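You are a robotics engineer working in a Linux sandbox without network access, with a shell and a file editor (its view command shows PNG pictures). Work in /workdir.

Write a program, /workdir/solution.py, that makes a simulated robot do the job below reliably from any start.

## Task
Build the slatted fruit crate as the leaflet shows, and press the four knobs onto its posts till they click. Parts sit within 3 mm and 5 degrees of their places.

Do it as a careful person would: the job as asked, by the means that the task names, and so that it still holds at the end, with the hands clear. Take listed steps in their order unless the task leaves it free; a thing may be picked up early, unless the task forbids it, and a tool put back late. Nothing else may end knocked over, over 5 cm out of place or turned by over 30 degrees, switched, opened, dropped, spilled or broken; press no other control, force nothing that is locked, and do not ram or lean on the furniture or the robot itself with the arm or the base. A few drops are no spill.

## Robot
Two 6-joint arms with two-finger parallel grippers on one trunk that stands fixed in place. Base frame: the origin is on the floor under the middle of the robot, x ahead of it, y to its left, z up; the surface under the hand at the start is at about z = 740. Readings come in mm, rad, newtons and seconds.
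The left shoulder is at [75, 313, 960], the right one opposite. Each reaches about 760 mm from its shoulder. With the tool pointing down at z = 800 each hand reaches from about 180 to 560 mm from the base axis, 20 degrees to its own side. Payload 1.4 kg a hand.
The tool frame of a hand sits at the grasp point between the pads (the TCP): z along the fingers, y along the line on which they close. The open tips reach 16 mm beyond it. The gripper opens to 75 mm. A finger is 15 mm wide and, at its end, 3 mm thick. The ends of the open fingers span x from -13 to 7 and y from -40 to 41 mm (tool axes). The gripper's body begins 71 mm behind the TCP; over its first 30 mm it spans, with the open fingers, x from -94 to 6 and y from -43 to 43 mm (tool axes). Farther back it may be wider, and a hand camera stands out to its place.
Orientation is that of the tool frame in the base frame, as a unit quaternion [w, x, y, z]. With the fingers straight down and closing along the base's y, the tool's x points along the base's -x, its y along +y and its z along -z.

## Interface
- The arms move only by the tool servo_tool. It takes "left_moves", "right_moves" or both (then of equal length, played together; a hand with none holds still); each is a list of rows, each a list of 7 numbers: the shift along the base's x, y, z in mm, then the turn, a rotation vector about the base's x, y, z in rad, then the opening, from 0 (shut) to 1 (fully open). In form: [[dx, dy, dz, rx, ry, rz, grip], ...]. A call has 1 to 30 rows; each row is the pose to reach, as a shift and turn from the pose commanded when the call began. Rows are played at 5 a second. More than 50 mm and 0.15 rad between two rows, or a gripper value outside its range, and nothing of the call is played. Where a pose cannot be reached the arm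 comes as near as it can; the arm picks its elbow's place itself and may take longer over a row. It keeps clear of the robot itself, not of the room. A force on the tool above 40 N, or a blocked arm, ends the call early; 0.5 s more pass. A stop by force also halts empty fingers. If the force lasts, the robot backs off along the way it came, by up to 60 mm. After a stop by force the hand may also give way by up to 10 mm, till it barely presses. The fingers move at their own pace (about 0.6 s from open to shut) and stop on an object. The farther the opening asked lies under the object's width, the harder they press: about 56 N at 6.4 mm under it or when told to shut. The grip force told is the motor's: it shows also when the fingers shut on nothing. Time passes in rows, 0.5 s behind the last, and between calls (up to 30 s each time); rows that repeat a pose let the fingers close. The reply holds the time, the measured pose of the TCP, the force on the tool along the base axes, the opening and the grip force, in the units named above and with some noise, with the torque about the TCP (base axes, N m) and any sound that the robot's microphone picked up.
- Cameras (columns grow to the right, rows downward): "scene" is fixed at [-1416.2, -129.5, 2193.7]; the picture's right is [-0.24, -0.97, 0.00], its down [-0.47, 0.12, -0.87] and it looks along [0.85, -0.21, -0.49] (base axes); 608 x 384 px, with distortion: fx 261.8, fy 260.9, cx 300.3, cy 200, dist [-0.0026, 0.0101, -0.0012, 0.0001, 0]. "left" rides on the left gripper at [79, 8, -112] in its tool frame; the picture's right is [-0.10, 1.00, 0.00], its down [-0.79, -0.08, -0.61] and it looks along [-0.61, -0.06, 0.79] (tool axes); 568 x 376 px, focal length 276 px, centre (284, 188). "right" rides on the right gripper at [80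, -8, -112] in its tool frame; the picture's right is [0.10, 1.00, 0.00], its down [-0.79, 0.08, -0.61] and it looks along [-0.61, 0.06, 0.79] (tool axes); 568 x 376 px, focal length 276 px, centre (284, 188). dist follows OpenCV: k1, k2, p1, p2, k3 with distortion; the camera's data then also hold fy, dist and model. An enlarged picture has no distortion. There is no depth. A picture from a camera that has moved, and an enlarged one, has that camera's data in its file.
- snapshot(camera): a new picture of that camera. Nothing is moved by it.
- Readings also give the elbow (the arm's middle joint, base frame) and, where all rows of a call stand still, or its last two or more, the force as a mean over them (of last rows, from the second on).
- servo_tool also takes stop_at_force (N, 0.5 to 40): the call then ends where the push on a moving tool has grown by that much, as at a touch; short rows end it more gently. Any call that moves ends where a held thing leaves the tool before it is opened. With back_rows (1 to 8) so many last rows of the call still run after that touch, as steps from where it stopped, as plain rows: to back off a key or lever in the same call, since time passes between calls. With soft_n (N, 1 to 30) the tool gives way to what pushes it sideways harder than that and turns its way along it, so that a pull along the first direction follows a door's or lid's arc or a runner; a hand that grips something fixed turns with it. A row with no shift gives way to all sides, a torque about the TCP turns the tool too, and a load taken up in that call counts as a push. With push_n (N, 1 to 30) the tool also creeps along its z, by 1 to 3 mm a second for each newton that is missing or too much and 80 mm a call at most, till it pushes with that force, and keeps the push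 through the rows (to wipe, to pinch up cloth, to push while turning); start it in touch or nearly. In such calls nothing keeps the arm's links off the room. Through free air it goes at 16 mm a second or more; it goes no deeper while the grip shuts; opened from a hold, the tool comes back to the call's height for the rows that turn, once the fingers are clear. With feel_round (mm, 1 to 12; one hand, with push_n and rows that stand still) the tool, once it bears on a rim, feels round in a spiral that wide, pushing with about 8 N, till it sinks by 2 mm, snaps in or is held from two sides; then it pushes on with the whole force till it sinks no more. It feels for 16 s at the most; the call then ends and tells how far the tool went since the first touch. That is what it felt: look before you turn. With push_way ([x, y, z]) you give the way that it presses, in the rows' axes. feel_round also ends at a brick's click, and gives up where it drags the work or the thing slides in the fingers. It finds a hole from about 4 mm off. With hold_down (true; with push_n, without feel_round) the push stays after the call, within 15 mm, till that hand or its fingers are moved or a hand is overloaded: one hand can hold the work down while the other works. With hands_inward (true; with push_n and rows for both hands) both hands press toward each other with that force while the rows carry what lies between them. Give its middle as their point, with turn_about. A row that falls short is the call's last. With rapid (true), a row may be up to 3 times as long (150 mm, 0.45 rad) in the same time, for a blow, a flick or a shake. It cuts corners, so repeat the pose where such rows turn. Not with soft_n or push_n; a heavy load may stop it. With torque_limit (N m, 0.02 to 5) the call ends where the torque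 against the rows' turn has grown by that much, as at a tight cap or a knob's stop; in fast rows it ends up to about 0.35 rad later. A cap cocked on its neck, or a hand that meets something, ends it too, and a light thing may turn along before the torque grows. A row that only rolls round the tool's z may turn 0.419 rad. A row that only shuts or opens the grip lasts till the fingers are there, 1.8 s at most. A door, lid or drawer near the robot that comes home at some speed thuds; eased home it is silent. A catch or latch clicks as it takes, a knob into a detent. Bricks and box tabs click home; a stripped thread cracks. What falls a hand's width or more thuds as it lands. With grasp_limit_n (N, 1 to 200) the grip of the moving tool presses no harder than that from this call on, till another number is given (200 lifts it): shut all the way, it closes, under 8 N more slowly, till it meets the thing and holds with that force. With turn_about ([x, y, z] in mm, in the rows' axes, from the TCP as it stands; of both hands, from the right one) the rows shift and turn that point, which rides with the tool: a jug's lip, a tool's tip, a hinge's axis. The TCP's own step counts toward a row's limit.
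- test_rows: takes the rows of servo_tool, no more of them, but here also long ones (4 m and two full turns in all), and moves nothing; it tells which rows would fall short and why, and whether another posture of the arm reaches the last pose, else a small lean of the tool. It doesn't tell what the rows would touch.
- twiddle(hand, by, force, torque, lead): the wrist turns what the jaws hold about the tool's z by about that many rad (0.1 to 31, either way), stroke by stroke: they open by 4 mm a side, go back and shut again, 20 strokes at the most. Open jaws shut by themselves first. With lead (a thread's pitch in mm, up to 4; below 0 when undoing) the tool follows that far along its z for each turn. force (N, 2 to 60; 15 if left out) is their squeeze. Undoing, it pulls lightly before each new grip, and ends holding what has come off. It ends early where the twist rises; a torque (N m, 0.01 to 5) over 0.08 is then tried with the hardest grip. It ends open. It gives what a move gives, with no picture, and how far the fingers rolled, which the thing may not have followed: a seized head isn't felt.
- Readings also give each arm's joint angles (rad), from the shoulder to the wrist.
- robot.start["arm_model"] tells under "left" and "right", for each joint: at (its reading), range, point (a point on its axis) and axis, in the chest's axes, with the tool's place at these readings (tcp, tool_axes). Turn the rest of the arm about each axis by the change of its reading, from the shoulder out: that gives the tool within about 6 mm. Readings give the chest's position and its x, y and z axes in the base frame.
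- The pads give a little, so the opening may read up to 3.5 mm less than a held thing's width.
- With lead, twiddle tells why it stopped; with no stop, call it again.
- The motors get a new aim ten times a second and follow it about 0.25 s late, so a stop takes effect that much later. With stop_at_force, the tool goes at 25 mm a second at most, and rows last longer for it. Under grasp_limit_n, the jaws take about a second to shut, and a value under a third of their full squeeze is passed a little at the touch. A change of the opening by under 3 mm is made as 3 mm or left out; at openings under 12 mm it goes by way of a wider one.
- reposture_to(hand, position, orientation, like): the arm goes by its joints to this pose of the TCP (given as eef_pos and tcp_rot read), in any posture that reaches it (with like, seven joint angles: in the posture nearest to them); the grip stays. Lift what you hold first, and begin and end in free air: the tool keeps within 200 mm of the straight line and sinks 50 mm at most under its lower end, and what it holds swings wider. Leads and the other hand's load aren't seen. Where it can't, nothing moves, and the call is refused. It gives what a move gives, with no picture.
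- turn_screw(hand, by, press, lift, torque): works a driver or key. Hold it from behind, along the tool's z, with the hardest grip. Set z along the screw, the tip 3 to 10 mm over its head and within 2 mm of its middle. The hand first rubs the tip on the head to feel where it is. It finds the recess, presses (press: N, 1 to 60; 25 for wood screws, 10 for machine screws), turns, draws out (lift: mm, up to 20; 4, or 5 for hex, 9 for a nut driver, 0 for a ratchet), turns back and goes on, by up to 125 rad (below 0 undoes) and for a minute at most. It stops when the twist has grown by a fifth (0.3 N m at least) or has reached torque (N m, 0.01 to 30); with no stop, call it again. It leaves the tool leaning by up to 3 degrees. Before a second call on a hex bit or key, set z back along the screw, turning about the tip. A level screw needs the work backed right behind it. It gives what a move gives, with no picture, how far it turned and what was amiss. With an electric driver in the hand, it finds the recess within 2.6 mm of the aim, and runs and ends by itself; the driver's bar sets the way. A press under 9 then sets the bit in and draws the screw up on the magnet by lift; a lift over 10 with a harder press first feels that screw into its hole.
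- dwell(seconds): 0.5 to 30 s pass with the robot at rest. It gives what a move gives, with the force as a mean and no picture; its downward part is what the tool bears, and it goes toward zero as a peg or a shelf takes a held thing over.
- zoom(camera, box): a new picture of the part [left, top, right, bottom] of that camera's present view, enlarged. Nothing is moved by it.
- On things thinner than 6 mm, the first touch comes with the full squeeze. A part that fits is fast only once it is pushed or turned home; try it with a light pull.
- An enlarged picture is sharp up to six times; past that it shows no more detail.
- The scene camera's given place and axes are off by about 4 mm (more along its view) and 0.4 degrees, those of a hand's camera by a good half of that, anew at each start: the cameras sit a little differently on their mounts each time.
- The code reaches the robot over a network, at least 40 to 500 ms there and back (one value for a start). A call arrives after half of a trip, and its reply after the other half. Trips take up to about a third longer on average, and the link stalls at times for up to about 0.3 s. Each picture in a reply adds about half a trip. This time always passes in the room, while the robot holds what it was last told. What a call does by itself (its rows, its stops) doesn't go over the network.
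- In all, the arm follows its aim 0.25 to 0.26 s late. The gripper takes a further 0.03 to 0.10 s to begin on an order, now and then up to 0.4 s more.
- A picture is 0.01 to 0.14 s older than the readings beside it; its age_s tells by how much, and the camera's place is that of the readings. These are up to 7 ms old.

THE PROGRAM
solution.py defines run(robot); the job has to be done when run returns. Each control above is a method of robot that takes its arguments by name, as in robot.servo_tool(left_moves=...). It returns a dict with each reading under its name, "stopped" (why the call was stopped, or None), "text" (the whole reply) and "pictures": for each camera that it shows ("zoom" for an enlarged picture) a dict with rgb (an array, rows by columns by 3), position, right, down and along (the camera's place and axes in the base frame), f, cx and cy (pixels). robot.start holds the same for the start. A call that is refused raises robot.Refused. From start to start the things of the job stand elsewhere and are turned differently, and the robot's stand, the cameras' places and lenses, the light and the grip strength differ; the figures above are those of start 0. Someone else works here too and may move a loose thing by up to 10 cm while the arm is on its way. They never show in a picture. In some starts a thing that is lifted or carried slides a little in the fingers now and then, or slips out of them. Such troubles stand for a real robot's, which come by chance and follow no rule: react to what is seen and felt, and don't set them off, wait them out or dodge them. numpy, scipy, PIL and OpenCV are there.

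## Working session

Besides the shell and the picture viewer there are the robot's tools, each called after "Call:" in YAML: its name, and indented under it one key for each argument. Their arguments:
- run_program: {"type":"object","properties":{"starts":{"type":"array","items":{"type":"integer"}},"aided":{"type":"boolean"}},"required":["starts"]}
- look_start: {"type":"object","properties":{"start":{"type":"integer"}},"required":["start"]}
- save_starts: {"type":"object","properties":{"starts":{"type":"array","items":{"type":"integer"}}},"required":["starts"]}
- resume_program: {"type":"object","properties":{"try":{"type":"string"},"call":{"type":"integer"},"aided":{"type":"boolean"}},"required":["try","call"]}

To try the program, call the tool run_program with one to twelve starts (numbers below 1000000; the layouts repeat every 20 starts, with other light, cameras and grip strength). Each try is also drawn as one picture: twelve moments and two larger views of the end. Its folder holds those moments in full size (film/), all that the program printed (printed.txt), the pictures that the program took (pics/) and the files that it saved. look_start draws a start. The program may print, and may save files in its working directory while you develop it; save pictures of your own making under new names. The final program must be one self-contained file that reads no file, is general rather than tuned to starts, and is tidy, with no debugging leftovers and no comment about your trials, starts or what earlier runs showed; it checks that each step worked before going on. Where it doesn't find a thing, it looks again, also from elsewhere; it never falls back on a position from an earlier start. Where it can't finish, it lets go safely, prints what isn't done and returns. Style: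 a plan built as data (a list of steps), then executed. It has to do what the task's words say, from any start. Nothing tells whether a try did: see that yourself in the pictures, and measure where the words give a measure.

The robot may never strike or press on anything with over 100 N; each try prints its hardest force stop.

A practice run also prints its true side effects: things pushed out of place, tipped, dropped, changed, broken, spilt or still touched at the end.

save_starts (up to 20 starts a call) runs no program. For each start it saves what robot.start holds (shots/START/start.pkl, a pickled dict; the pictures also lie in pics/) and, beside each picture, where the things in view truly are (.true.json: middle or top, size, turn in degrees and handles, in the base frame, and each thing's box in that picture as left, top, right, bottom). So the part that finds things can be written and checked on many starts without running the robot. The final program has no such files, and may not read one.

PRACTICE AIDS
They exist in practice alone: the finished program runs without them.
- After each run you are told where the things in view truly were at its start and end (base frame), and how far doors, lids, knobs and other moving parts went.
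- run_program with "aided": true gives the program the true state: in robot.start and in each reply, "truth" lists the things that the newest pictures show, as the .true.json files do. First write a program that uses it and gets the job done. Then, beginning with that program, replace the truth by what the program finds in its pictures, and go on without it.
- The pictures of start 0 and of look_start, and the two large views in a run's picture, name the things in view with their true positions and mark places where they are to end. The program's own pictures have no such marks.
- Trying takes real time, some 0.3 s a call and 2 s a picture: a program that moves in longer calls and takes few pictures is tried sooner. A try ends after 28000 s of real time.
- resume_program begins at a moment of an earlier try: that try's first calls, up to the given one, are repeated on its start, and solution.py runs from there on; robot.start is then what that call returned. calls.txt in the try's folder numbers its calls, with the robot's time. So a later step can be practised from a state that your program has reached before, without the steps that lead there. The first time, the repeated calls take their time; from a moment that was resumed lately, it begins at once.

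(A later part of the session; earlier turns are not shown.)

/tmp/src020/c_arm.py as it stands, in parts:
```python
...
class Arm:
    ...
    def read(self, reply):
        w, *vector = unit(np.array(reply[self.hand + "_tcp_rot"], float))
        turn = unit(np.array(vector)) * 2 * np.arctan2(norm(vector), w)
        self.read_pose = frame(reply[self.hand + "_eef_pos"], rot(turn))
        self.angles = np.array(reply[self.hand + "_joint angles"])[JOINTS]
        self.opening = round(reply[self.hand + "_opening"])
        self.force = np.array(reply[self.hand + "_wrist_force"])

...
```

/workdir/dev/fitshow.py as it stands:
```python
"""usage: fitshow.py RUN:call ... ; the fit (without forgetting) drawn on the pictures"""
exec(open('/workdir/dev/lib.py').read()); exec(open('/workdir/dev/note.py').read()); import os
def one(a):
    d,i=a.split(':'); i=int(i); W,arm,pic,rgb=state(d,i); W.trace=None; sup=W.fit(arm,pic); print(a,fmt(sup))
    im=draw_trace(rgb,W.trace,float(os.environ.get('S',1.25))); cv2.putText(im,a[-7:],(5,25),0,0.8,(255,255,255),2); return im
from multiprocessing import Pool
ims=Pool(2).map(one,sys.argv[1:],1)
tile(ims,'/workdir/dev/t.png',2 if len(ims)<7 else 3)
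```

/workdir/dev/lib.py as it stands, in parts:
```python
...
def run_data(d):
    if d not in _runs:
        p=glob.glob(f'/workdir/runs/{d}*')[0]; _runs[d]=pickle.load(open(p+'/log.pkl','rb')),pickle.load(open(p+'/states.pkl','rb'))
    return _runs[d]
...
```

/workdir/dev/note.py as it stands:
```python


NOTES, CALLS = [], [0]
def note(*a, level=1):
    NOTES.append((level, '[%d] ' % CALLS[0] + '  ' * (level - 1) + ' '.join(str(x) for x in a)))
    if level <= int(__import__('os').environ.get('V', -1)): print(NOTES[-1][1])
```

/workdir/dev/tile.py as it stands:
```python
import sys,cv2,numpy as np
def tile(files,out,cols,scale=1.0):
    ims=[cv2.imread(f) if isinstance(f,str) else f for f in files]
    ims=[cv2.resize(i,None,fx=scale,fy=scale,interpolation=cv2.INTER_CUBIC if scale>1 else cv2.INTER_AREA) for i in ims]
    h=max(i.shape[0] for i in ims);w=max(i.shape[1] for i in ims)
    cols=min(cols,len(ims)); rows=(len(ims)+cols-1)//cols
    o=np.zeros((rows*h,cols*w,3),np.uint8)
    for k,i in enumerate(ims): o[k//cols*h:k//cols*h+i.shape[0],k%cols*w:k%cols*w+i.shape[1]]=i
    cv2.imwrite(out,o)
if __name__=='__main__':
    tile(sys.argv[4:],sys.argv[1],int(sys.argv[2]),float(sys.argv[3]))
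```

```bash
cd /workdir && export OMP_NUM_THREADS=1 OPENBLAS_NUM_THREADS=1 && cat dev/lib.py && ls runs/020_start614/pics | grep png | tail -25 | tr '\n' ' '; S=1 python3 dev/fitshow.py runs/020_start614:483 runs/020_start614:485 runs/020_start614:491 runs/020_start614:497 runs/020_start614:510 runs/020_start614:520 runs/020_start614:524 runs/020_start614:526 runs/020_start614:528
```

```text
import glob,pickle,json,sys,time
sys.path.insert(0,'/workdir/dev')
from tile import tile
for f in sorted(glob.glob('/workdir/src/[a-y]_*.py')): exec(compile(open(f).read(),f,'exec'))
np.set_printoptions(precision=2,suppress=True,linewidth=220)
def truth_parts(s):
    th={}
    for c in ['scene','left','right']:
        for t in json.load(open(f'/workdir/shots/{s%20}/pics/000_{c}.true.json'))['things']: th[(t['name'],tuple(t['centre']))]=t
    out=[]
    for t in th.values():
        n=t['name']; c=t['centre']; y=np.radians(t['yaw'])
        if 'crate' in n: out.append(('crate',WOOD,flat(c[0],c[1],740,y)))
        elif 'knob' in n: out.append(('knob',BROWN,flat(*c,0)))
        else: out.append((n.split()[0],{'plain':WOOD,'red':RED,'green':GREEN}[n.split()[1]],flat(*c,y)))
    return out
def draw_trace(rgb,trace,s=2):
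    im=cv2.resize(np.ascontiguousarray(rgb[:,:,::-1]),None,fx=s,fy=s,interpolation=cv2.INTER_CUBIC)
    if trace is None: return im
    e,px,res,q,good=trace
    for p,g,qq in zip(px,good,q):
        cv2.circle(im,(int(p[0]*s*4-2),int(p[1]*s*4-2)),3,(0,255,255) if g else (255,0,255) if qq>0.3 else (255,100,0),-1,cv2.LINE_AA,2)
    return im
_runs={}
def run_data(d):
    if d not in _runs:
        p=glob.glob(f'/workdir/runs/{d}*')[0]; _runs[d]=pickle.load(open(p+'/log.pkl','rb')),pickle.load(open(p+'/states.pkl','rb'))
    return _runs[d]
def state(d,i):
    """world, arm, picture, rgb before the fit of call i of run d"""
    log,states=run_data(d); s=states[i]; arms=[Arm(h,log[0][2]) for h in HANDS]; stock=[Part(p['kind'],p['colour']) for p in s['parts']]
    W=World(arms,stock); W.cov=s['cov'].copy(); de=lambda r: r and (arms if r[0]=='arm' else stock)[r[1]]
    for a,v in zip(arms,s['arms']): a.__dict__.update(v); a.load=de(v['load'])
    for p,v in zip(stock,s['parts']): p.pose,p.last_pose,p.parent=v['pose'],v['last_pose'],de(v['parent']); p.seat=v.get('seat') and Seat(*v['seat'])
    arm=arms[s['arm']]; p=log[i][2]['pictures'][arm.hand]; p=dict(p,rgb=cv2.imdecode(p['rgb'],1))
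    return W,arm,Picture(p),p['rgb']
def fmt(sup): return " ".join("%s%.0f" % (p.kind[0], 100 * s.share) for p, s in sup.items() if s.length > 60)
def planner_at(d,i):
    """world and planner at the last picture not after call i"""
    log,states=run_data(d); i=max(k for k in states if k<=i); W,arm,pic,rgb=state(d,i); W.fit(arm,pic)
    tb=Table.__new__(Table); tb.top=cv2.imread(glob.glob(f'/workdir/runs/{d}*')[0]+'/table.png',0)//255
    return W,Planner(W,tb)
def draw_map(P,extra=()):
    tb=P.table; im=cv2.cvtColor(tb.top*200+40,cv2.COLOR_GRAY2BGR)
    for p in P.world.on(None): tb.paint(im,[outline(p,p.pose)],{WOOD:(60,140,200),BROWN:(20,50,110),RED:(0,0,255),GREEN:(0,160,0)}[p.colour])
    for o in extra: tb.paint(im,[o],(255,0,255))
    return cv2.resize(im[::-1,::-1].copy(),None,fx=1.4,fy=1.4)
515_right.png 519_right.png 521_right.png 523_right.png 525_right.png 529_right.png 532_right.png 535_right.png 537_right.png 543_right.png 545_right.png 547_right.png 549_right.png 553_right.png 555_right.png 557_right.png 560_right.png 563_right.png 567_right.png 569_right.png 571_right.png 573_right.png 577_right.png 579_right.png 581_right.png multiprocessing.pool.RemoteTraceback: 
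"""
Traceback (most recent call last):
  File "/workdir/dev/fitshow.py", line 4, in one
    d,i=a.split(':'); i=int(i); W,arm,pic,rgb=state(d,i); W.trace=None; sup=W.fit(arm,pic); print(a,fmt(sup))
                                              ~~~~~^^^^^
  File "<string>", line 31, in state
  File "<string>", line 27, in run_data
IndexError: list index out of range
"""

The above exception was the direct cause of the following exception:

Traceback (most recent call last):
  File "/workdir/dev/fitshow.py", line 7, in <module>
    ims=Pool(2).map(one,sys.argv[1:],1)
IndexError: list index out of range
```

```bash
cd /workdir && export OMP_NUM_THREADS=1 OPENBLAS_NUM_THREADS=1 && S=1 python3 dev/fitshow.py 020_start614:{483,485,491,497,510,520,524,526,528}
```

```text
020_start614:483 c77 l100 l93 s87 s94 s100 k100 k100
020_start614:497 c44 l99 l96 l99 s97 k43
020_start614:520 l95 s98
020_start614:526 l98 s100 k8
020_start614:485 c72 l100 s98 s93 s98 k100 k97 k100
020_start614:491 c88 l96 l98 l99 s99 s98 s87 s100 s100
020_start614:510 c99 l86 s97 k100 k100
020_start614:524 l98 s100 k17
020_start614:528 c100 l97 s100 k15
```

View /workdir/dev/t.png

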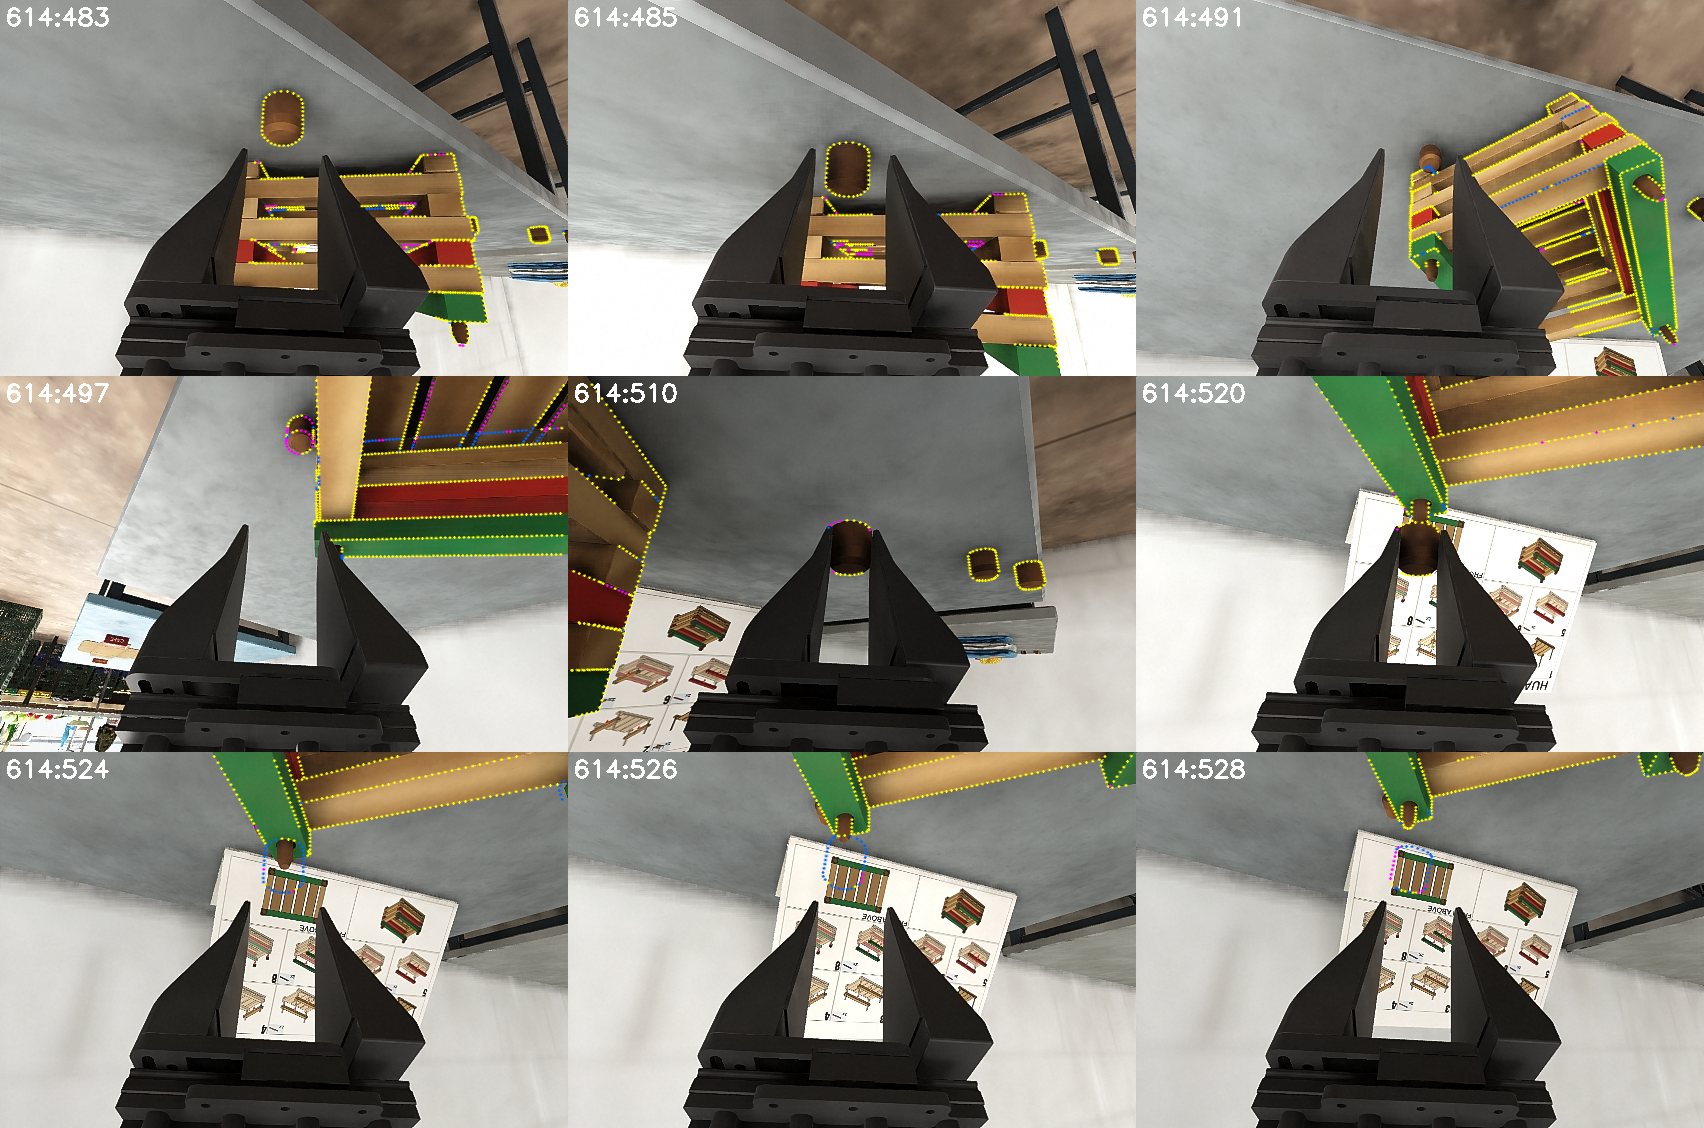

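```bash
cd /workdir && export OMP_NUM_THREADS=1 OPENBLAS_NUM_THREADS=1 && cat > /tmp/a.py <<'E'
exec(open('/workdir/dev/lib.py').read())
log,states=run_data('020_start614')
for i in list(range(483,492))+list(range(519,524)):
    n,a,r=log[i][:3]
    print(i,n,[np.round(np.array(v)[-1],2) for k,v in a.items() if 'moves' in k], {k:r[k] for k in ('right_eef_pos','right_opening','right_gripper_force','right_wrist_force','stopped','time_s') if k in r}, [l for l in r.get('text','').splitlines() if 'heard' in l])
E
python3 /tmp/a.py; grep -v "look\|line up\|odds\|  at " runs/020_start603/notes.txt | cut -c1-200 | awk 'NR<=170'
```

```text
483 snapshot [] {'stopped': None} []
484 servo_tool [array([ -0.39,   0.28, -31.64,  -0.  ,   0.  ,   0.01,   0.51])] {'right_eef_pos': [337.4, -258.0, 771.4], 'right_opening': 38.9, 'right_gripper_force': 0.1, 'right_wrist_force': [-0.5, -0.2, 1.5], 'stopped': None, 'time_s': 823.7} []
485 snapshot [] {'stopped': None} []
486 servo_tool [array([0., 0., 0., 0., 0., 0., 0.])] {'right_eef_pos': [337.8, -259.2, 770.8], 'right_opening': 0.0, 'right_gripper_force': 43.4, 'right_wrist_force': [-1.7, -0.5, 0.7], 'stopped': None, 'time_s': 826.2} []
487 servo_tool [array([0.  , 0.  , 0.  , 0.  , 0.  , 0.  , 0.51])] {'right_eef_pos': [337.8, -259.2, 770.8], 'right_opening': 38.1, 'right_gripper_force': 0.1, 'right_wrist_force': [-0.5, 0.4, 0.5], 'stopped': None, 'time_s': 827.8} []
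488 servo_tool [array([0.  , 0.  , 0.  , 0.  , 0.  , 0.  , 0.51])] {'right_eef_pos': [337.8, -259.2, 770.8], 'right_opening': 38.1, 'right_gripper_force': 0.0, 'right_wrist_force': [-0.6, 0.3, -0.8], 'stopped': None, 'time_s': 829.2} []
489 servo_tool [array([  1.45,   0.11, 155.11,  -0.  ,   0.  ,   0.  ,   0.51])] {'right_eef_pos': [339.4, -259.4, 924.9], 'right_opening': 38.1, 'right_gripper_force': 0.0, 'right_wrist_force': [0.3, 0.5, -3.3], 'stopped': None, 'time_s': 832.5} []
490 servo_tool [array([  5.26,   7.4 , -27.12,  -0.2 ,   0.54,  -0.4 ,   0.51])] {'right_eef_pos': [345.3, -250.9, 898.7], 'right_opening': 38.1, 'right_gripper_force': 0.1, 'right_wrist_force': [-3.9, -2.1, -1.1], 'stopped': None, 'time_s': 834.8} []
491 snapshot [] {'stopped': None} []
519 servo_tool [array([-1.26,  0.88, -0.  ,  0.  , -0.01,  0.  ,  0.  ])] {'right_eef_pos': [597.8, -50.8, 913.4], 'right_opening': 20.7, 'right_gripper_force': 56.1, 'right_wrist_force': [6.8, 3.3, 1.1], 'stopped': None, 'time_s': 882.5} []
520 snapshot [] {'stopped': None} []
521 servo_tool [array([ -0.99,   0.74, -11.27,   0.  ,  -0.01,  -0.  ,   0.  ])] {'right_eef_pos': [596.7, -49.6, 906.5], 'right_opening': 0.0, 'right_gripper_force': 43.0, 'right_wrist_force': [0.3, 0.5, 0.8], 'stopped': 'stopped in row 4 (right hand): the held thing left the tool; the commanded pose is now the measured one', 'time_s': 884.8} ['heard: thud']
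522 servo_tool [array([0.  , 0.  , 0.  , 0.  , 0.  , 0.  , 0.48])] {'right_eef_pos': [596.6, -49.8, 906.3], 'right_opening': 36.0, 'right_gripper_force': 0.0, 'right_wrist_force': [1.9, 1.0, 0.3], 'stopped': None, 'time_s': 886.4} []
523 servo_tool [array([ 0.23,  0.1 , 29.81,  0.  , -0.  , -0.  ,  0.48])] {'right_eef_pos': [597.4, -50.1, 937.3], 'right_opening': 36.0, 'right_gripper_force': 0.0, 'right_wrist_force': [-2.2, -1.0, -0.6], 'stopped': None, 'time_s': 887.9} []
[9] mount [ 3.95 -2.68 -4.12] (array([218.2, 162.3, 362.6, 148.9]), array([9.7, 2.4, 2.9, 2. ]), np.float64(8.1))
[18] mount [2.08 1.   0.16] (array([206.1, 151.5, 357.2, 164.7]), array([-1.8,  3.5, -3.2,  3.9]), np.float64(1.2))
[20]   found crate [ 435. -184.  740.] 11.0 
[20]   found short plain slat [332.  10. 749.] 167.0 
[20]   found short plain slat [413.  68. 749.] -1.0 
[20]   found knob [280.  74. 752.] 132.0 
[20]   found knob [258. 195. 752.] 129.0 
[20]   found knob [255. 137. 752.] 95.0 
[20]   found knob [358. 320. 752.] 170.0 
[20] gone {knob: array([110.37,   0.56]), knob: array([105.49,   0.59]), knob: array([104.36,   0.65])}
[22]   found long green slat [ 500. -423.  749.] 11.0 
[22]   found long red slat [ 363. -555.  749.] 171.0 
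[22]   found long plain slat [ 503. -333.  749.] 12.0 
[22]   found knob [ 253. -108.  752.] 144.0 
[22]   found knob [ 384. -495.  752.] 14.0 
[22] gone {knob: array([95.33,  0.46])}
[24]   found long green slat [ 351. -675.  749.] 172.0 
[24]   found long plain slat [ 500. -493.  749.] 1.0 
[26]   found long red slat [ 216. -293.  749.] 83.0 
[26]   found short plain slat [333. 138. 749.] 176.0 
[26]   found short plain slat [341. 201. 749.] 179.0 
[26]   found knob [352. 323. 752.] 10.0 
[26]   found knob [487. 402. 752.] 63.0 
[26] gone {knob: array([114.99,   0.63])}
[33]   found short plain slat [433. 255. 749.] -180.0 
[35]   found short plain slat [287. 368. 749.] 154.0 
[39]   found knob [203. 271. 752.] 97.0 
[43] crate place [ 436.   -160.     -0.34] cost 1.83 [short plain slat]
[43] take left short plain slat [331.  13. 749.] hold [-33.   0.  10.] 0.0
[52] set down short plain slat [440.  20. 749.] 0.0
[58] crate place [ 400.   -160.      1.58] cost 1.71 [knob]
[58] take left knob [ 255. -105.  752.] hold [1. 0. 8.] -0.05
[69] set down knob [230. -70. 752.] -65.0
[75] crate place [ 388.  -160.     1.4] cost 1.67 []
[75] pull right [-114.  -80.  110.] to [ 388. -160.] 80.0
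[90] amiss {crate: array([1992.78,    0.05])}
[90] gone {crate: array([2029.03,    0.04])}
[90]   found crate [ 463. -152.  740.] 51.0 
[90] crate place [ 400.   -140.      1.39] cost 1.54 [short plain slat]
[90] take left short plain slat [439.  20. 749.] hold [-59.   0.  12.] 0.2
[100] set down short plain slat [550. 110. 749.] -75.0
[108] crate place [ 376.   -140.      0.69] cost 1.55 [long red slat]
[108] take right long red slat [ 216. -289.  749.] hold [102.   0.  10.] 0.0
[119] set down long red slat [ 260. -380.  749.] -75.0
[121] short of the goal [-57.16  75.27 -10.1    0.33   0.23  -0.21]
[122] FAIL bring the floor within reach: the arm could not follow its way
[123] set down long red slat [ 250. -360.  749.] 90.0
[124] stopped: stopped in row 5 (right hand): the held thing left the tool; the commanded pose is now the measured one []
[124] lost at [ 221. -316.  879.]
[124] FAIL bring the floor within reach: the long red slat slipped out of the fingers
[128] amiss {crate: array([1148.58,    0.06]), knob: array([93.8,  0. ])}
[128] gone {crate: array([1174.86,    0.05]), knob: array([93.76,  0.  ])}
[128]   found crate [357. -84. 740.] -6.0 
[128] gone {crate: array([1847.52,    0.07])}
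[130]   found crate [364. -72. 740.] 17.0 
[144]   found knob [191. -68. 752.] -65.0 
[146] glimpse [ 207. -126.  766.]
[152] amiss {knob: array([75.42,  0.43])}
[152] gone {knob: array([75.42,  0.43])}
[152] glimpse [ 223. -197.  765.]
[154]   found knob [192. -68. 752.] -65.0 
[156] amiss {knob: array([83.15,  0.19])}
[156] gone {knob: array([84.61,  0.18])}
[160]   found long red slat [ 279. -175.  773.] 12.0 [ 0.2  -0.98  0.  ]
[160] gone {long red slat: array([599.74,   0.22])}
[160] glimpse [ 279. -175.  773.]
[162]   found long red slat [ 159. -142.  761.] 161.0 
[162] gone {long red slat: array([243.79,   0.6 ])}
[162]   found knob [193. -68. 752.] -65.0 
[166]   found long red slat [ 316. -163.  773.] 16.0 [ 0.28 -0.96  0.  ]
[166] gone {long red slat: array([576.76,   0.24])}
[166] glimpse [ 155. -203.  764.]
[174] amiss {knob: array([81.86,  0.  ])}
[174] gone {knob: array([81.86,  0.  ])}
[174] glimpse [ 142. -141.  760.]
[178]   found knob [194. -70. 752.] -65.0 
[182] amiss {knob: array([85.03,  0.  ])}
[182] gone {knob: array([85.03,  0.  ])}
[182]   found long red slat [ 235. -182.  771.] 8.0 [ 0.14 -0.99  0.  ]
[182] gone {long red slat: array([538.91,   0.45])}
[194] amiss {long red slat: array([635.02,   0.27])}
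[198]   found knob [192. -67. 752.] -65.0 
[209]   found long red slat [ 240. -263.  761.] 50.0 
[213] amiss {knob: array([81.92,  0.  ])}
[213] gone {knob: array([81.93,  0.  ])}
[217]   found knob [194. -69. 752.] -65.0 
[218] short of the goal [-10.43   4.11  -3.15   0.04  -0.01  -0.26]
[225] amiss {crate: array([1472.02,    0.43]), long red slat: array([520.34,   0.  ]), short plain slat: array([448.71,   0.  ]), knob: array([95.88,  0.  ]), knob: array([86.36,  0.  ])}
[225] gone {crate: array([1466.64,    0.43]), long red slat: array([520.14,   0.03]), short plain slat: array([448.67,   0.  ]), knob: array([95.91,  0.  ]), knob: array([84.12,  0.  ])}
[225]   found crate [ 398. -145.  740.] 24.0 
[225] gone {crate: array([1357.35,    0.11])}
[225]   found long red slat [ 376. -425.  765.] 117.0 
[225] gone {long red slat: array([416.83,   0.19])}
[227]   found crate [353. -87. 740.] 18.0 
[227]   found long red slat [ 218. -134.  767.] -23.0 [-0.14  0.06  0.99]
[227] gone {long red slat: array([331.16,   0.15])}
[227]   found knob [195. -69. 752.] 180.0 [ 0.  0. -1.]
[227]   found knob [217. -90. 773.] 180.0 [ 0.  0. -1.]
[227] gone {knob: np.int64(0)}
[227] glimpse [ 357. -299.  749.]
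[231] amiss {knob: array([71.27,  0.07])}
[231] gone {knob: array([56.66,  0.3 ])}
[233] glimpse [ 379. -418.  764.]
[237]   found long red slat [ 227. -102.  770.] -34.0 
[237] gone {long red slat: array([400.74,   0.54])}
[239] glimpse [333. 143. 749.]
[242]   found long red slat [ 258. -268.  761.] 54.0 
[242]   found short plain slat [353. 142. 752.] 177.0 [0.06 1.   0.  ]
[242] gone {short plain slat: array([378.77,   0.47])}
[242]   found knob [278.  78. 752.] 133.0 
[244]   found short plain slat [354. 141. 752.] 177.0 [0.05 1.   0.  ]
[244] gone {short plain slat: array([377.65,   0.48])}
[246]   found short plain slat [334. 141. 749.] 175.0 
[249] amiss {crate: array([1466.95,    0.41]), long red slat: array([521.06,   0.  ]), short plain slat: array([438.36,   0.  ]), knob: array([94.18,  0.  ])}
[249] gone {crate: array([1514.75,    0.4 ]), long red slat: array([528.69,   0.05]), short plain slat: array([434.36,   0.  ]), knob: array([94.2,  0. ])}
[249]   found crate [ 398. -146.  740.] 26.0 
[249] gone {crate: array([1344.83,    0.11])}
[249]   found long red slat [ 359. -299.  749.] 91.0 
[249] gone {long red slat: array([563.75,   0.35])}
[257]   found crate [352. -89. 740.] 19.0 
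[257]   found short plain slat [334. 142. 749.] 176.0 
[257]   found knob [280.  77. 752.] 133.0 
[262] glimpse [741.  77. 749.]
[264] glimpse [ 258. -268.  761.]
[271] glimpse [174. -66. 763.]
[273]   found knob [195. -70. 752.] -180.0 
[275] amiss {knob: array([48.24,  0.37])}
[277] amiss {knob: array([64.99,  0.  ])}
[277] gone {knob: array([64.99,  0.  ])}
[277]   found long red slat [ 207. -262.  764.] 38.0 [ 0.61 -0.79  0.  ]
[277] gone {long red slat: array([555.96,   0.38])}
[282]   found long red slat [ 269. -275.  761.] 62.0 
[282]   found knob [194. -74. 752.] -180.0 
[284] amiss {long green slat: array([300.03,   0.08]), long red slat: array([230.53,   0.35]), long red slat: array([226.41,   0.  ])}
[284] gone {long green slat: array([232.31,   0.08]), long red slat: array([239.76,   0.31]), long red slat: array([226.32,   0.  ])}
[284]   found long red slat [ 294. -261.  766.] 97.0 [0.99 0.13 0.  ]
[284]   found long red slat [ 313. -284.  764.] 82.0 [ 0.99 -0.14  0.  ]
[284] gone {long red slat: array([70.77,  0.06]), long red slat: array([58.64,  0.6 ])}
[287]   found long green slat [ 343. -675.  749.] 173.0 
[287]   found long red slat [ 366. -560.  749.] 171.0 
[287] glimpse [ 250. -326.  749.]
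[289]   found long red slat [ 206. -103.  765.] 145.0 
[289] gone {long red slat: array([285.03,   0.54])}
[310] FAIL bring the floor within reach: the long red slat is nowhere to be seen
[315]   found crate [378. -64. 740.] 48.0 
[315] gone {crate: array([1897.91,    0.06])}
[315]   found knob [280.  80. 752.] 133.0 
[317]   found crate [350. -78. 740.] 19.0 
[317]   found short plain slat [548. 109. 749.] -76.0 
[317]   found knob [195. -67. 752.] -180.0 
[319]   found long green slat [ 479. -428.  752.] 8.0 [ 0.14 -0.99  0.  ]
[319] gone {long green slat: array([322.15,   0.53])}
[321]   found long green slat [ 501. -422.  749.] 9.0 
[323]   found long green slat [ 344. -680.  749.] 173.0 
[323]   found long red slat [ 364. -558.  749.] 173.0 
[325] amiss {knob: array([56.44,  0.03])}
[325] gone {knob: array([64.28,  0.05])}
[325]   found long plain slat [ 502. -489.  749.] 1.0 
[325]   found knob [490.  71. 752.] -90.0 [-0. -1.  0.]
[325] gone {knob: array([84.9 ,  0.49])}
[333]   found long plain slat [ 504. -329.  749.] 11.0 
[333] glimpse [ 374. -127.  773.]
[337]   found short plain slat [335. 138. 749.] -2.0 
[337]   found short plain slat [342. 200. 749.] 2.0 
[337]   found short plain slat [410.  77. 749.] -0.0 
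[337]   found short plain slat [438. 256. 749.] -1.0 
[339]   found long red slat [ 314. -157.  770.] 14.0 
[339] gone {long red slat: array([610.63,   0.  ])}
[339]   found knob [196. -70. 752.] 180.0 
[341]   found long red slat [ 216. -210.  764.] 20.0 
```

```bash
cd /workdir && grep -h "FAIL\|lost at\|pushed home\|stance\|route \|short of the goal\|pressed False\|\] take\|set down\|pull\|push \|crate place" runs/020_start603/notes.txt | cut -c1-170 | awk 'NR>=14 && NR<=90'; cat src/c_arm.py
```

```text
[119] set down long red slat [ 260. -380.  749.] -75.0
[121] short of the goal [-57.16  75.27 -10.1    0.33   0.23  -0.21]
[122] FAIL bring the floor within reach: the arm could not follow its way
[123] set down long red slat [ 250. -360.  749.] 90.0
[124] lost at [ 221. -316.  879.]
[124] FAIL bring the floor within reach: the long red slat slipped out of the fingers
[218] short of the goal [-10.43   4.11  -3.15   0.04  -0.01  -0.26]
[310] FAIL bring the floor within reach: the long red slat is nowhere to be seen
[583] FAIL bring the floor within reach: the long red slat is nowhere to be seen
[711] short of the goal [-9.59  3.84 -3.33  0.04 -0.01 -0.26]
[765] short of the goal [-5.93  8.65 -4.29  0.04 -0.04  0.07]
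[858] FAIL bring the floor within reach: the knob is nowhere to be seen
[971] short of the goal [ 0.68 -0.85 -3.8  -0.01 -0.1   0.11]
[974] take right long red slat [ 268. -183.  814.] hold [-65.   0.  10.] 0.0
[984] set down long red slat [ 350. -290.  749.] 30.0
[992] crate place [448.    0.    0.9] cost 1.93 [short plain slat, short plain slat, short plain slat]
[992] take left short plain slat [412.  77. 749.] hold [-72.   0.  12.] 0.2
[1002] set down short plain slat [420. 370. 749.] -30.0
[1010] crate place [436.   20.    0.9] cost 1.93 [short plain slat, short plain slat]
[1010] take left short plain slat [335. 142. 749.] hold [-33.   0.  10.] 0.0
[1019] set down short plain slat [390. 470. 749.] 0.0
[1027] crate place [436.     0.     0.55] cost 2.06 [short plain slat]
[1027] take left short plain slat [549. 111. 749.] hold [-33.   0.  12.] 0.2
[1036] set down short plain slat [550. 210. 749.] -75.0
[1042] crate place [436.    20.     0.72] cost 1.93 []
[1042] pull left [-114.   80.  110.] to [436.  20.] 41.0
[1061] short of the goal [-10.19   3.3   -2.85   0.04  -0.01  -0.28]
[1062] crate place [434.13  11.38   0.65] cost 0.43 []
[1062] take left short plain slat [339. 204. 749.] hold [-35.   0.  11.] 0.15
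[1085] take left short plain slat [552. 212. 749.] hold [-38.   0.  10.] 0.0
[1112] take right long plain slat [ 505. -331.  749.] hold [-73.   0.  10.] 0.0
[1135] take right long plain slat [ 503. -492.  749.] hold [-73.   0.  10.] 0.0
[1157] take left short plain slat [356. 278. 749.] hold [-35.   0.  11.] 0.15
[1182] take left short plain slat [419. 370. 749.] hold [-38.   0.  10.] 0.0
[1206] take right long red slat [ 351. -290.  749.] hold [-73.   0.  10.] 0.0
[1215] lost at [ 351. -290.  778.]
[1215] FAIL two long red slats: the long red slat slipped out of the fingers
[1221] take right long red slat [ 351. -291.  749.] hold [-73.   0.  10.] 0.0
[1243] take right long red slat [ 362. -557.  749.] hold [-73.   0.  10.] 0.0
[1265] take left short plain slat [389. 470. 749.] hold [-35.   0.  11.] 0.15
[1289] take left short plain slat [284. 369. 749.] hold [-38.   0.  10.] 0.0
[1311] take right long green slat [ 503. -423.  749.] hold [-73.   0.  10.] 0.0
[1333] take right long green slat [ 345. -676.  749.] hold [-73.   0.  10.] 0.0
[1341] lost at [ 343. -675.  779.]
[1341] FAIL two long green slats: the long green slat slipped out of the fingers
[1345] take right long green slat [ 349. -675.  749.] hold [-73.   0.  10.] 0.0
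[1370] take left knob [280.  78. 752.] hold [-3.  0.  9.] 0.6
[1399] take left knob [489. 410. 752.] hold [1. 0. 8.] 0.0
[1429] take left knob [193. -67. 752.] hold [3. 0. 8.] -0.25
[1437] FAIL four knobs: the knob is no longer where it was
[1447] short of the goal [-11.35   3.4   -2.34   0.04  -0.01  -0.3 ]
[1448] take left knob [203. 272. 752.] hold [3. 0. 8.] -0.25
[1458] set down knob [240. 170. 752.] -13.0
[1464] take right knob [239. 172. 752.] hold [-0.  0.  8.] 0.15
[1498] take left knob [193. -68. 752.] hold [4. 0. 8.] -0.45
[1501] short of the goal [  7.72 -29.63 -34.38   0.01   0.01   0.  ]
[1502] FAIL four knobs: the arm could not follow its way
[1504] crate place [448.     0.     0.48] cost 1.26 []
[1504] pull left [-115.   80.  143.] to [448.   0.] 27.0
[1515] crate place [444.12  10.17   0.59] cost 0.00 []
[1515] take right knob [193. -68. 752.] hold [3. 0. 8.] -0.25
[1523] FAIL four knobs: the knob is no longer where it was
[1532] short of the goal [-11.06   4.19  -2.33   0.05  -0.01  -0.29]
[1533] crate place [436.    40.     0.59] cost 1.26 []
[1533] pull left [-114.   80.  142.] to [436.  40.] 34.0
[1545] crate place [434.72  24.83   0.52] cost 0.00 [knob]
[1545] take left knob [194. -68. 752.] hold [3. 0. 8.] -0.25
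[1550] FAIL four knobs: the knob is no longer where it was
[1560] short of the goal [-10.81   4.69  -3.09   0.05  -0.01  -0.29]
[1561] crate place [436.   40.    0.5] cost 1.24 []
[1561] pull left [-114.   80.  142.] to [436.  40.] 29.0
[1573] crate place [433.22  31.56   0.47] cost 0.00 []
[1573] take right knob [194. -67. 752.] hold [3. 0. 8.] -0.25
[1583] FAIL four knobs: the knob is no longer where it was
[1592] short of the goal [-10.12   3.57  -3.4    0.05  -0.01  -0.28]
[1593] take left knob [194. -67. 752.] hold [3. 0. 8.] -0.25
[1599] FAIL four knobs: the knob is no longer where it was

# ---------------------------------------------------------------- arms

JOINTS = [0, 1, 3, 4, 5, 6]
# An arm's unknown errors: where it stands, its joints' zeros, their sag and
# their present play, and how its camera sits on the gripper.
STAND, ZERO, SAG, PLAY, MOUNT = slice(0, 3), slice(3, 9), slice(9, 15), slice(15, 21), slice(21, 27)
ARM_SIGMA = np.r_[1.0, 1.0, 3.0, [0.012] * 3, [0.035] * 3, [0.004] * 6, [0.004] * 3, [0.012] * 3,
                  [2.5] * 3, [0.004] * 3]
# The robot keeps its hands off itself: these points of a hand stay so far from the bar that
# carries the arms, and the last of them, the camera, so far from the shoulder's housing.
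HAND_POINTS = [(-38, 0, 0), (-20, 0, -85), (38, 0, -115), (79, 0, -112)]
BAR_GAPS, SHOULDER_GAP = (88, 88, 88, 44), 98
REACH_MARGIN = 0.1


def cross_matrices(axes):
    return np.cross(np.eye(3), axes[:, None, :])


class Arm:
    """One arm: its kinematics, its last readings and the estimate of its errors."""

    def __init__(self, hand, start):
        self.hand, self.side = hand, 1 if hand == "left" else -1
        model = start["arm_model"][hand]
        chest = frame(start["chest position"], np.array(start["chest axes"]).T)
        self.home, self.limits = np.array(model["at"])[JOINTS], np.array(model["range"])[JOINTS]
        self.points = apply(chest, np.array(model["point"])[JOINTS])
        self.axes = unit(np.array(model["axis"])[JOINTS] @ chest[:3, :3].T)
        self.crosses = cross_matrices(self.axes)
        self.home_pose = frame(start[hand + "_eef_pos"],
                               rot(rotvec(chest[:3, :3] @ np.array(model["tool_axes"]).T)))
        tool, points, _ = self.chain(np.array([0, 0, 1, 1, 1, 0]) * np.pi / 2)
        self.shoulder = points[0]
        self.bar_corner = np.abs(self.shoulder) + (89, 129, -113)
        self.offset, upper, fore, link = np.diff(points[:5], axis=0)
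        self.upper, self.fore, self.link = norm(upper), norm(fore), -link[2]
        self.straight_elbow = np.arctan2(fore[2], fore[0])
        self.wrist = apply(inv(tool), (*points[5, :2], points[4, 2]))
        self.mount = inv(self.home_pose) @ Picture(start["pictures"][hand]).read_pose
        self.errors, self.slot = np.zeros(len(ARM_SIGMA)), None
        self.grip, self.load = 1.0, None
        self.read(start)

    def read(self, reply):
        w, *vector = unit(np.array(reply[self.hand + "_tcp_rot"], float))
        turn = unit(np.array(vector)) * 2 * np.arctan2(norm(vector), w)
        self.read_pose = frame(reply[self.hand + "_eef_pos"], rot(turn))
        self.angles = np.array(reply[self.hand + "_joint angles"])[JOINTS]
        self.opening = round(reply[self.hand + "_opening"])
        self.force = np.array(reply[self.hand + "_wrist_force"])

    def chain(self, angles):
        """The tool's pose and the joints' points and axes at these angles."""
        turn = (angles - self.home)[:, None, None]
        turns = np.eye(3) + np.sin(turn) * self.crosses + (1 - np.cos(turn)) * self.crosses @ self.crosses
        rotation, shift = np.eye(3), np.zeros(3)
        points, axes = np.empty((6, 3)), np.empty((6, 3))
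        for i in range(6):
            points[i], axes[i] = rotation @ self.points[i] + shift, rotation @ self.axes[i]
            rotation = rotation @ turns[i]
            shift = points[i] - rotation @ self.points[i]
        return frame(shift, rotation) @ self.home_pose, points, axes

    def solve(self, poses):
        """Joint angles for tool poses, and their margin (rad) from the limits, a straight elbow and the robot's body."""
        x, y, z, position = np.moveaxis(poses[..., :3, :], -1, 0)
        wrist = position + poses[..., :3, :3] @ self.wrist - self.shoulder
        outward = unit(wrist * (1, 1, 0))
        pitch = np.arctan2((z * outward).sum(-1), z[..., 2]) % (2 * np.pi)
        out = norm(wrist[..., :2]) - self.offset[0] - self.link * np.sin(pitch)
        up = wrist[..., 2] - self.offset[2] - self.link * np.cos(pitch)
        cosine = (out ** 2 + up ** 2 - self.upper ** 2 - self.fore ** 2) / (2 * self.upper * self.fore)
        bend = np.arccos(np.clip(cosine, -1, 1))
        lean = np.arctan2(out, up) - np.arctan2(self.fore * np.sin(bend), self.upper + self.fore * np.cos(bend))
        elbow = bend + self.straight_elbow
        back = outward * np.cos(pitch)[..., None] - UP * np.sin(pitch)[..., None]
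        angles = np.stack([-self.side * np.arctan2(wrist[..., 1], wrist[..., 0]), lean, elbow, pitch - lean - elbow,
                           np.pi / 2 + self.side * np.arcsin(np.clip(np.cross(outward, z)[..., 2], -1, 1)),
                           self.side * np.arctan2((back * y).sum(-1), (back * x).sum(-1))], axis=-1)
        room = np.minimum(angles - self.limits[:, 0], self.limits[:, 1] - angles).min(-1)
        stretch = bend / 3 - np.maximum(cosine - 1, 0)
        return angles, np.min([room, stretch, REACH_MARGIN + self.body_gap(poses) / 150], axis=0)

    def body_gap(self, poses):
        """How much nearer to the robot's body the hand may come at these tool poses."""
        points = apply(poses, HAND_POINTS)
        from_bar = norm(np.maximum(np.abs(points) - self.bar_corner, 0)) - BAR_GAPS
        camera = points[..., -1, :] - self.shoulder
        from_shoulder = np.hypot(norm(camera[..., :2]), np.maximum(camera[..., 2] - 60, 0)) - SHOULDER_GAP
        return np.minimum(from_bar.min(-1), from_shoulder)

    def moments(self, angles):
        """Each joint's load by gravity, in arbitrary units near 1."""
        pose, points, axes = self.chain(angles)
        masses = [(2, points[2], 1.0), (3, points[3], 0.8), (6, apply(pose, (-44, 0, -100)), 1.0)]
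        return sum(weight * (np.cross(place - points, -UP) * axes).sum(1) * (np.arange(6) < last)
                   for last, place, weight in masses) / np.array([1, 800, 400, 150, 100, 100])

    def joint_errors(self, angles):
        return self.errors[ZERO] + self.errors[SAG] * self.moments(angles) + self.errors[PLAY]

    def correction(self, angles):
        """Takes a pose that is read at these angles to where it truly is."""
        true = self.chain(angles + self.joint_errors(angles))[0]
        return frame(self.errors[STAND]) @ true @ inv(self.chain(angles)[0])

    def tool(self):
        return self.correction(self.angles) @ self.read_pose

    def as_read(self, pose):
        """What the readings will say when the tool truly is at pose."""
        angles = self.solve(frame(-self.errors[STAND]) @ pose)[0]
        return inv(self.correction(angles - self.joint_errors(angles))) @ pose

    def camera_in_tool(self):
        return displaced(self.mount, self.errors[MOUNT])

    def camera(self):
        return self.tool() @ self.camera_in_tool()

    def jacobian(self, of_camera):
        """Twists of the tool, or of its camera, per unit of each error."""
        _, points, axes = self.chain(self.angles)
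        joints = np.vstack([np.cross(points, axes).T, axes.T])
        mount = twists(self.tool()[:3, :3], self.camera()[:3, 3]) * of_camera
        return np.hstack([np.eye(6, 3), joints, joints * self.moments(self.angles), joints, mount])
```

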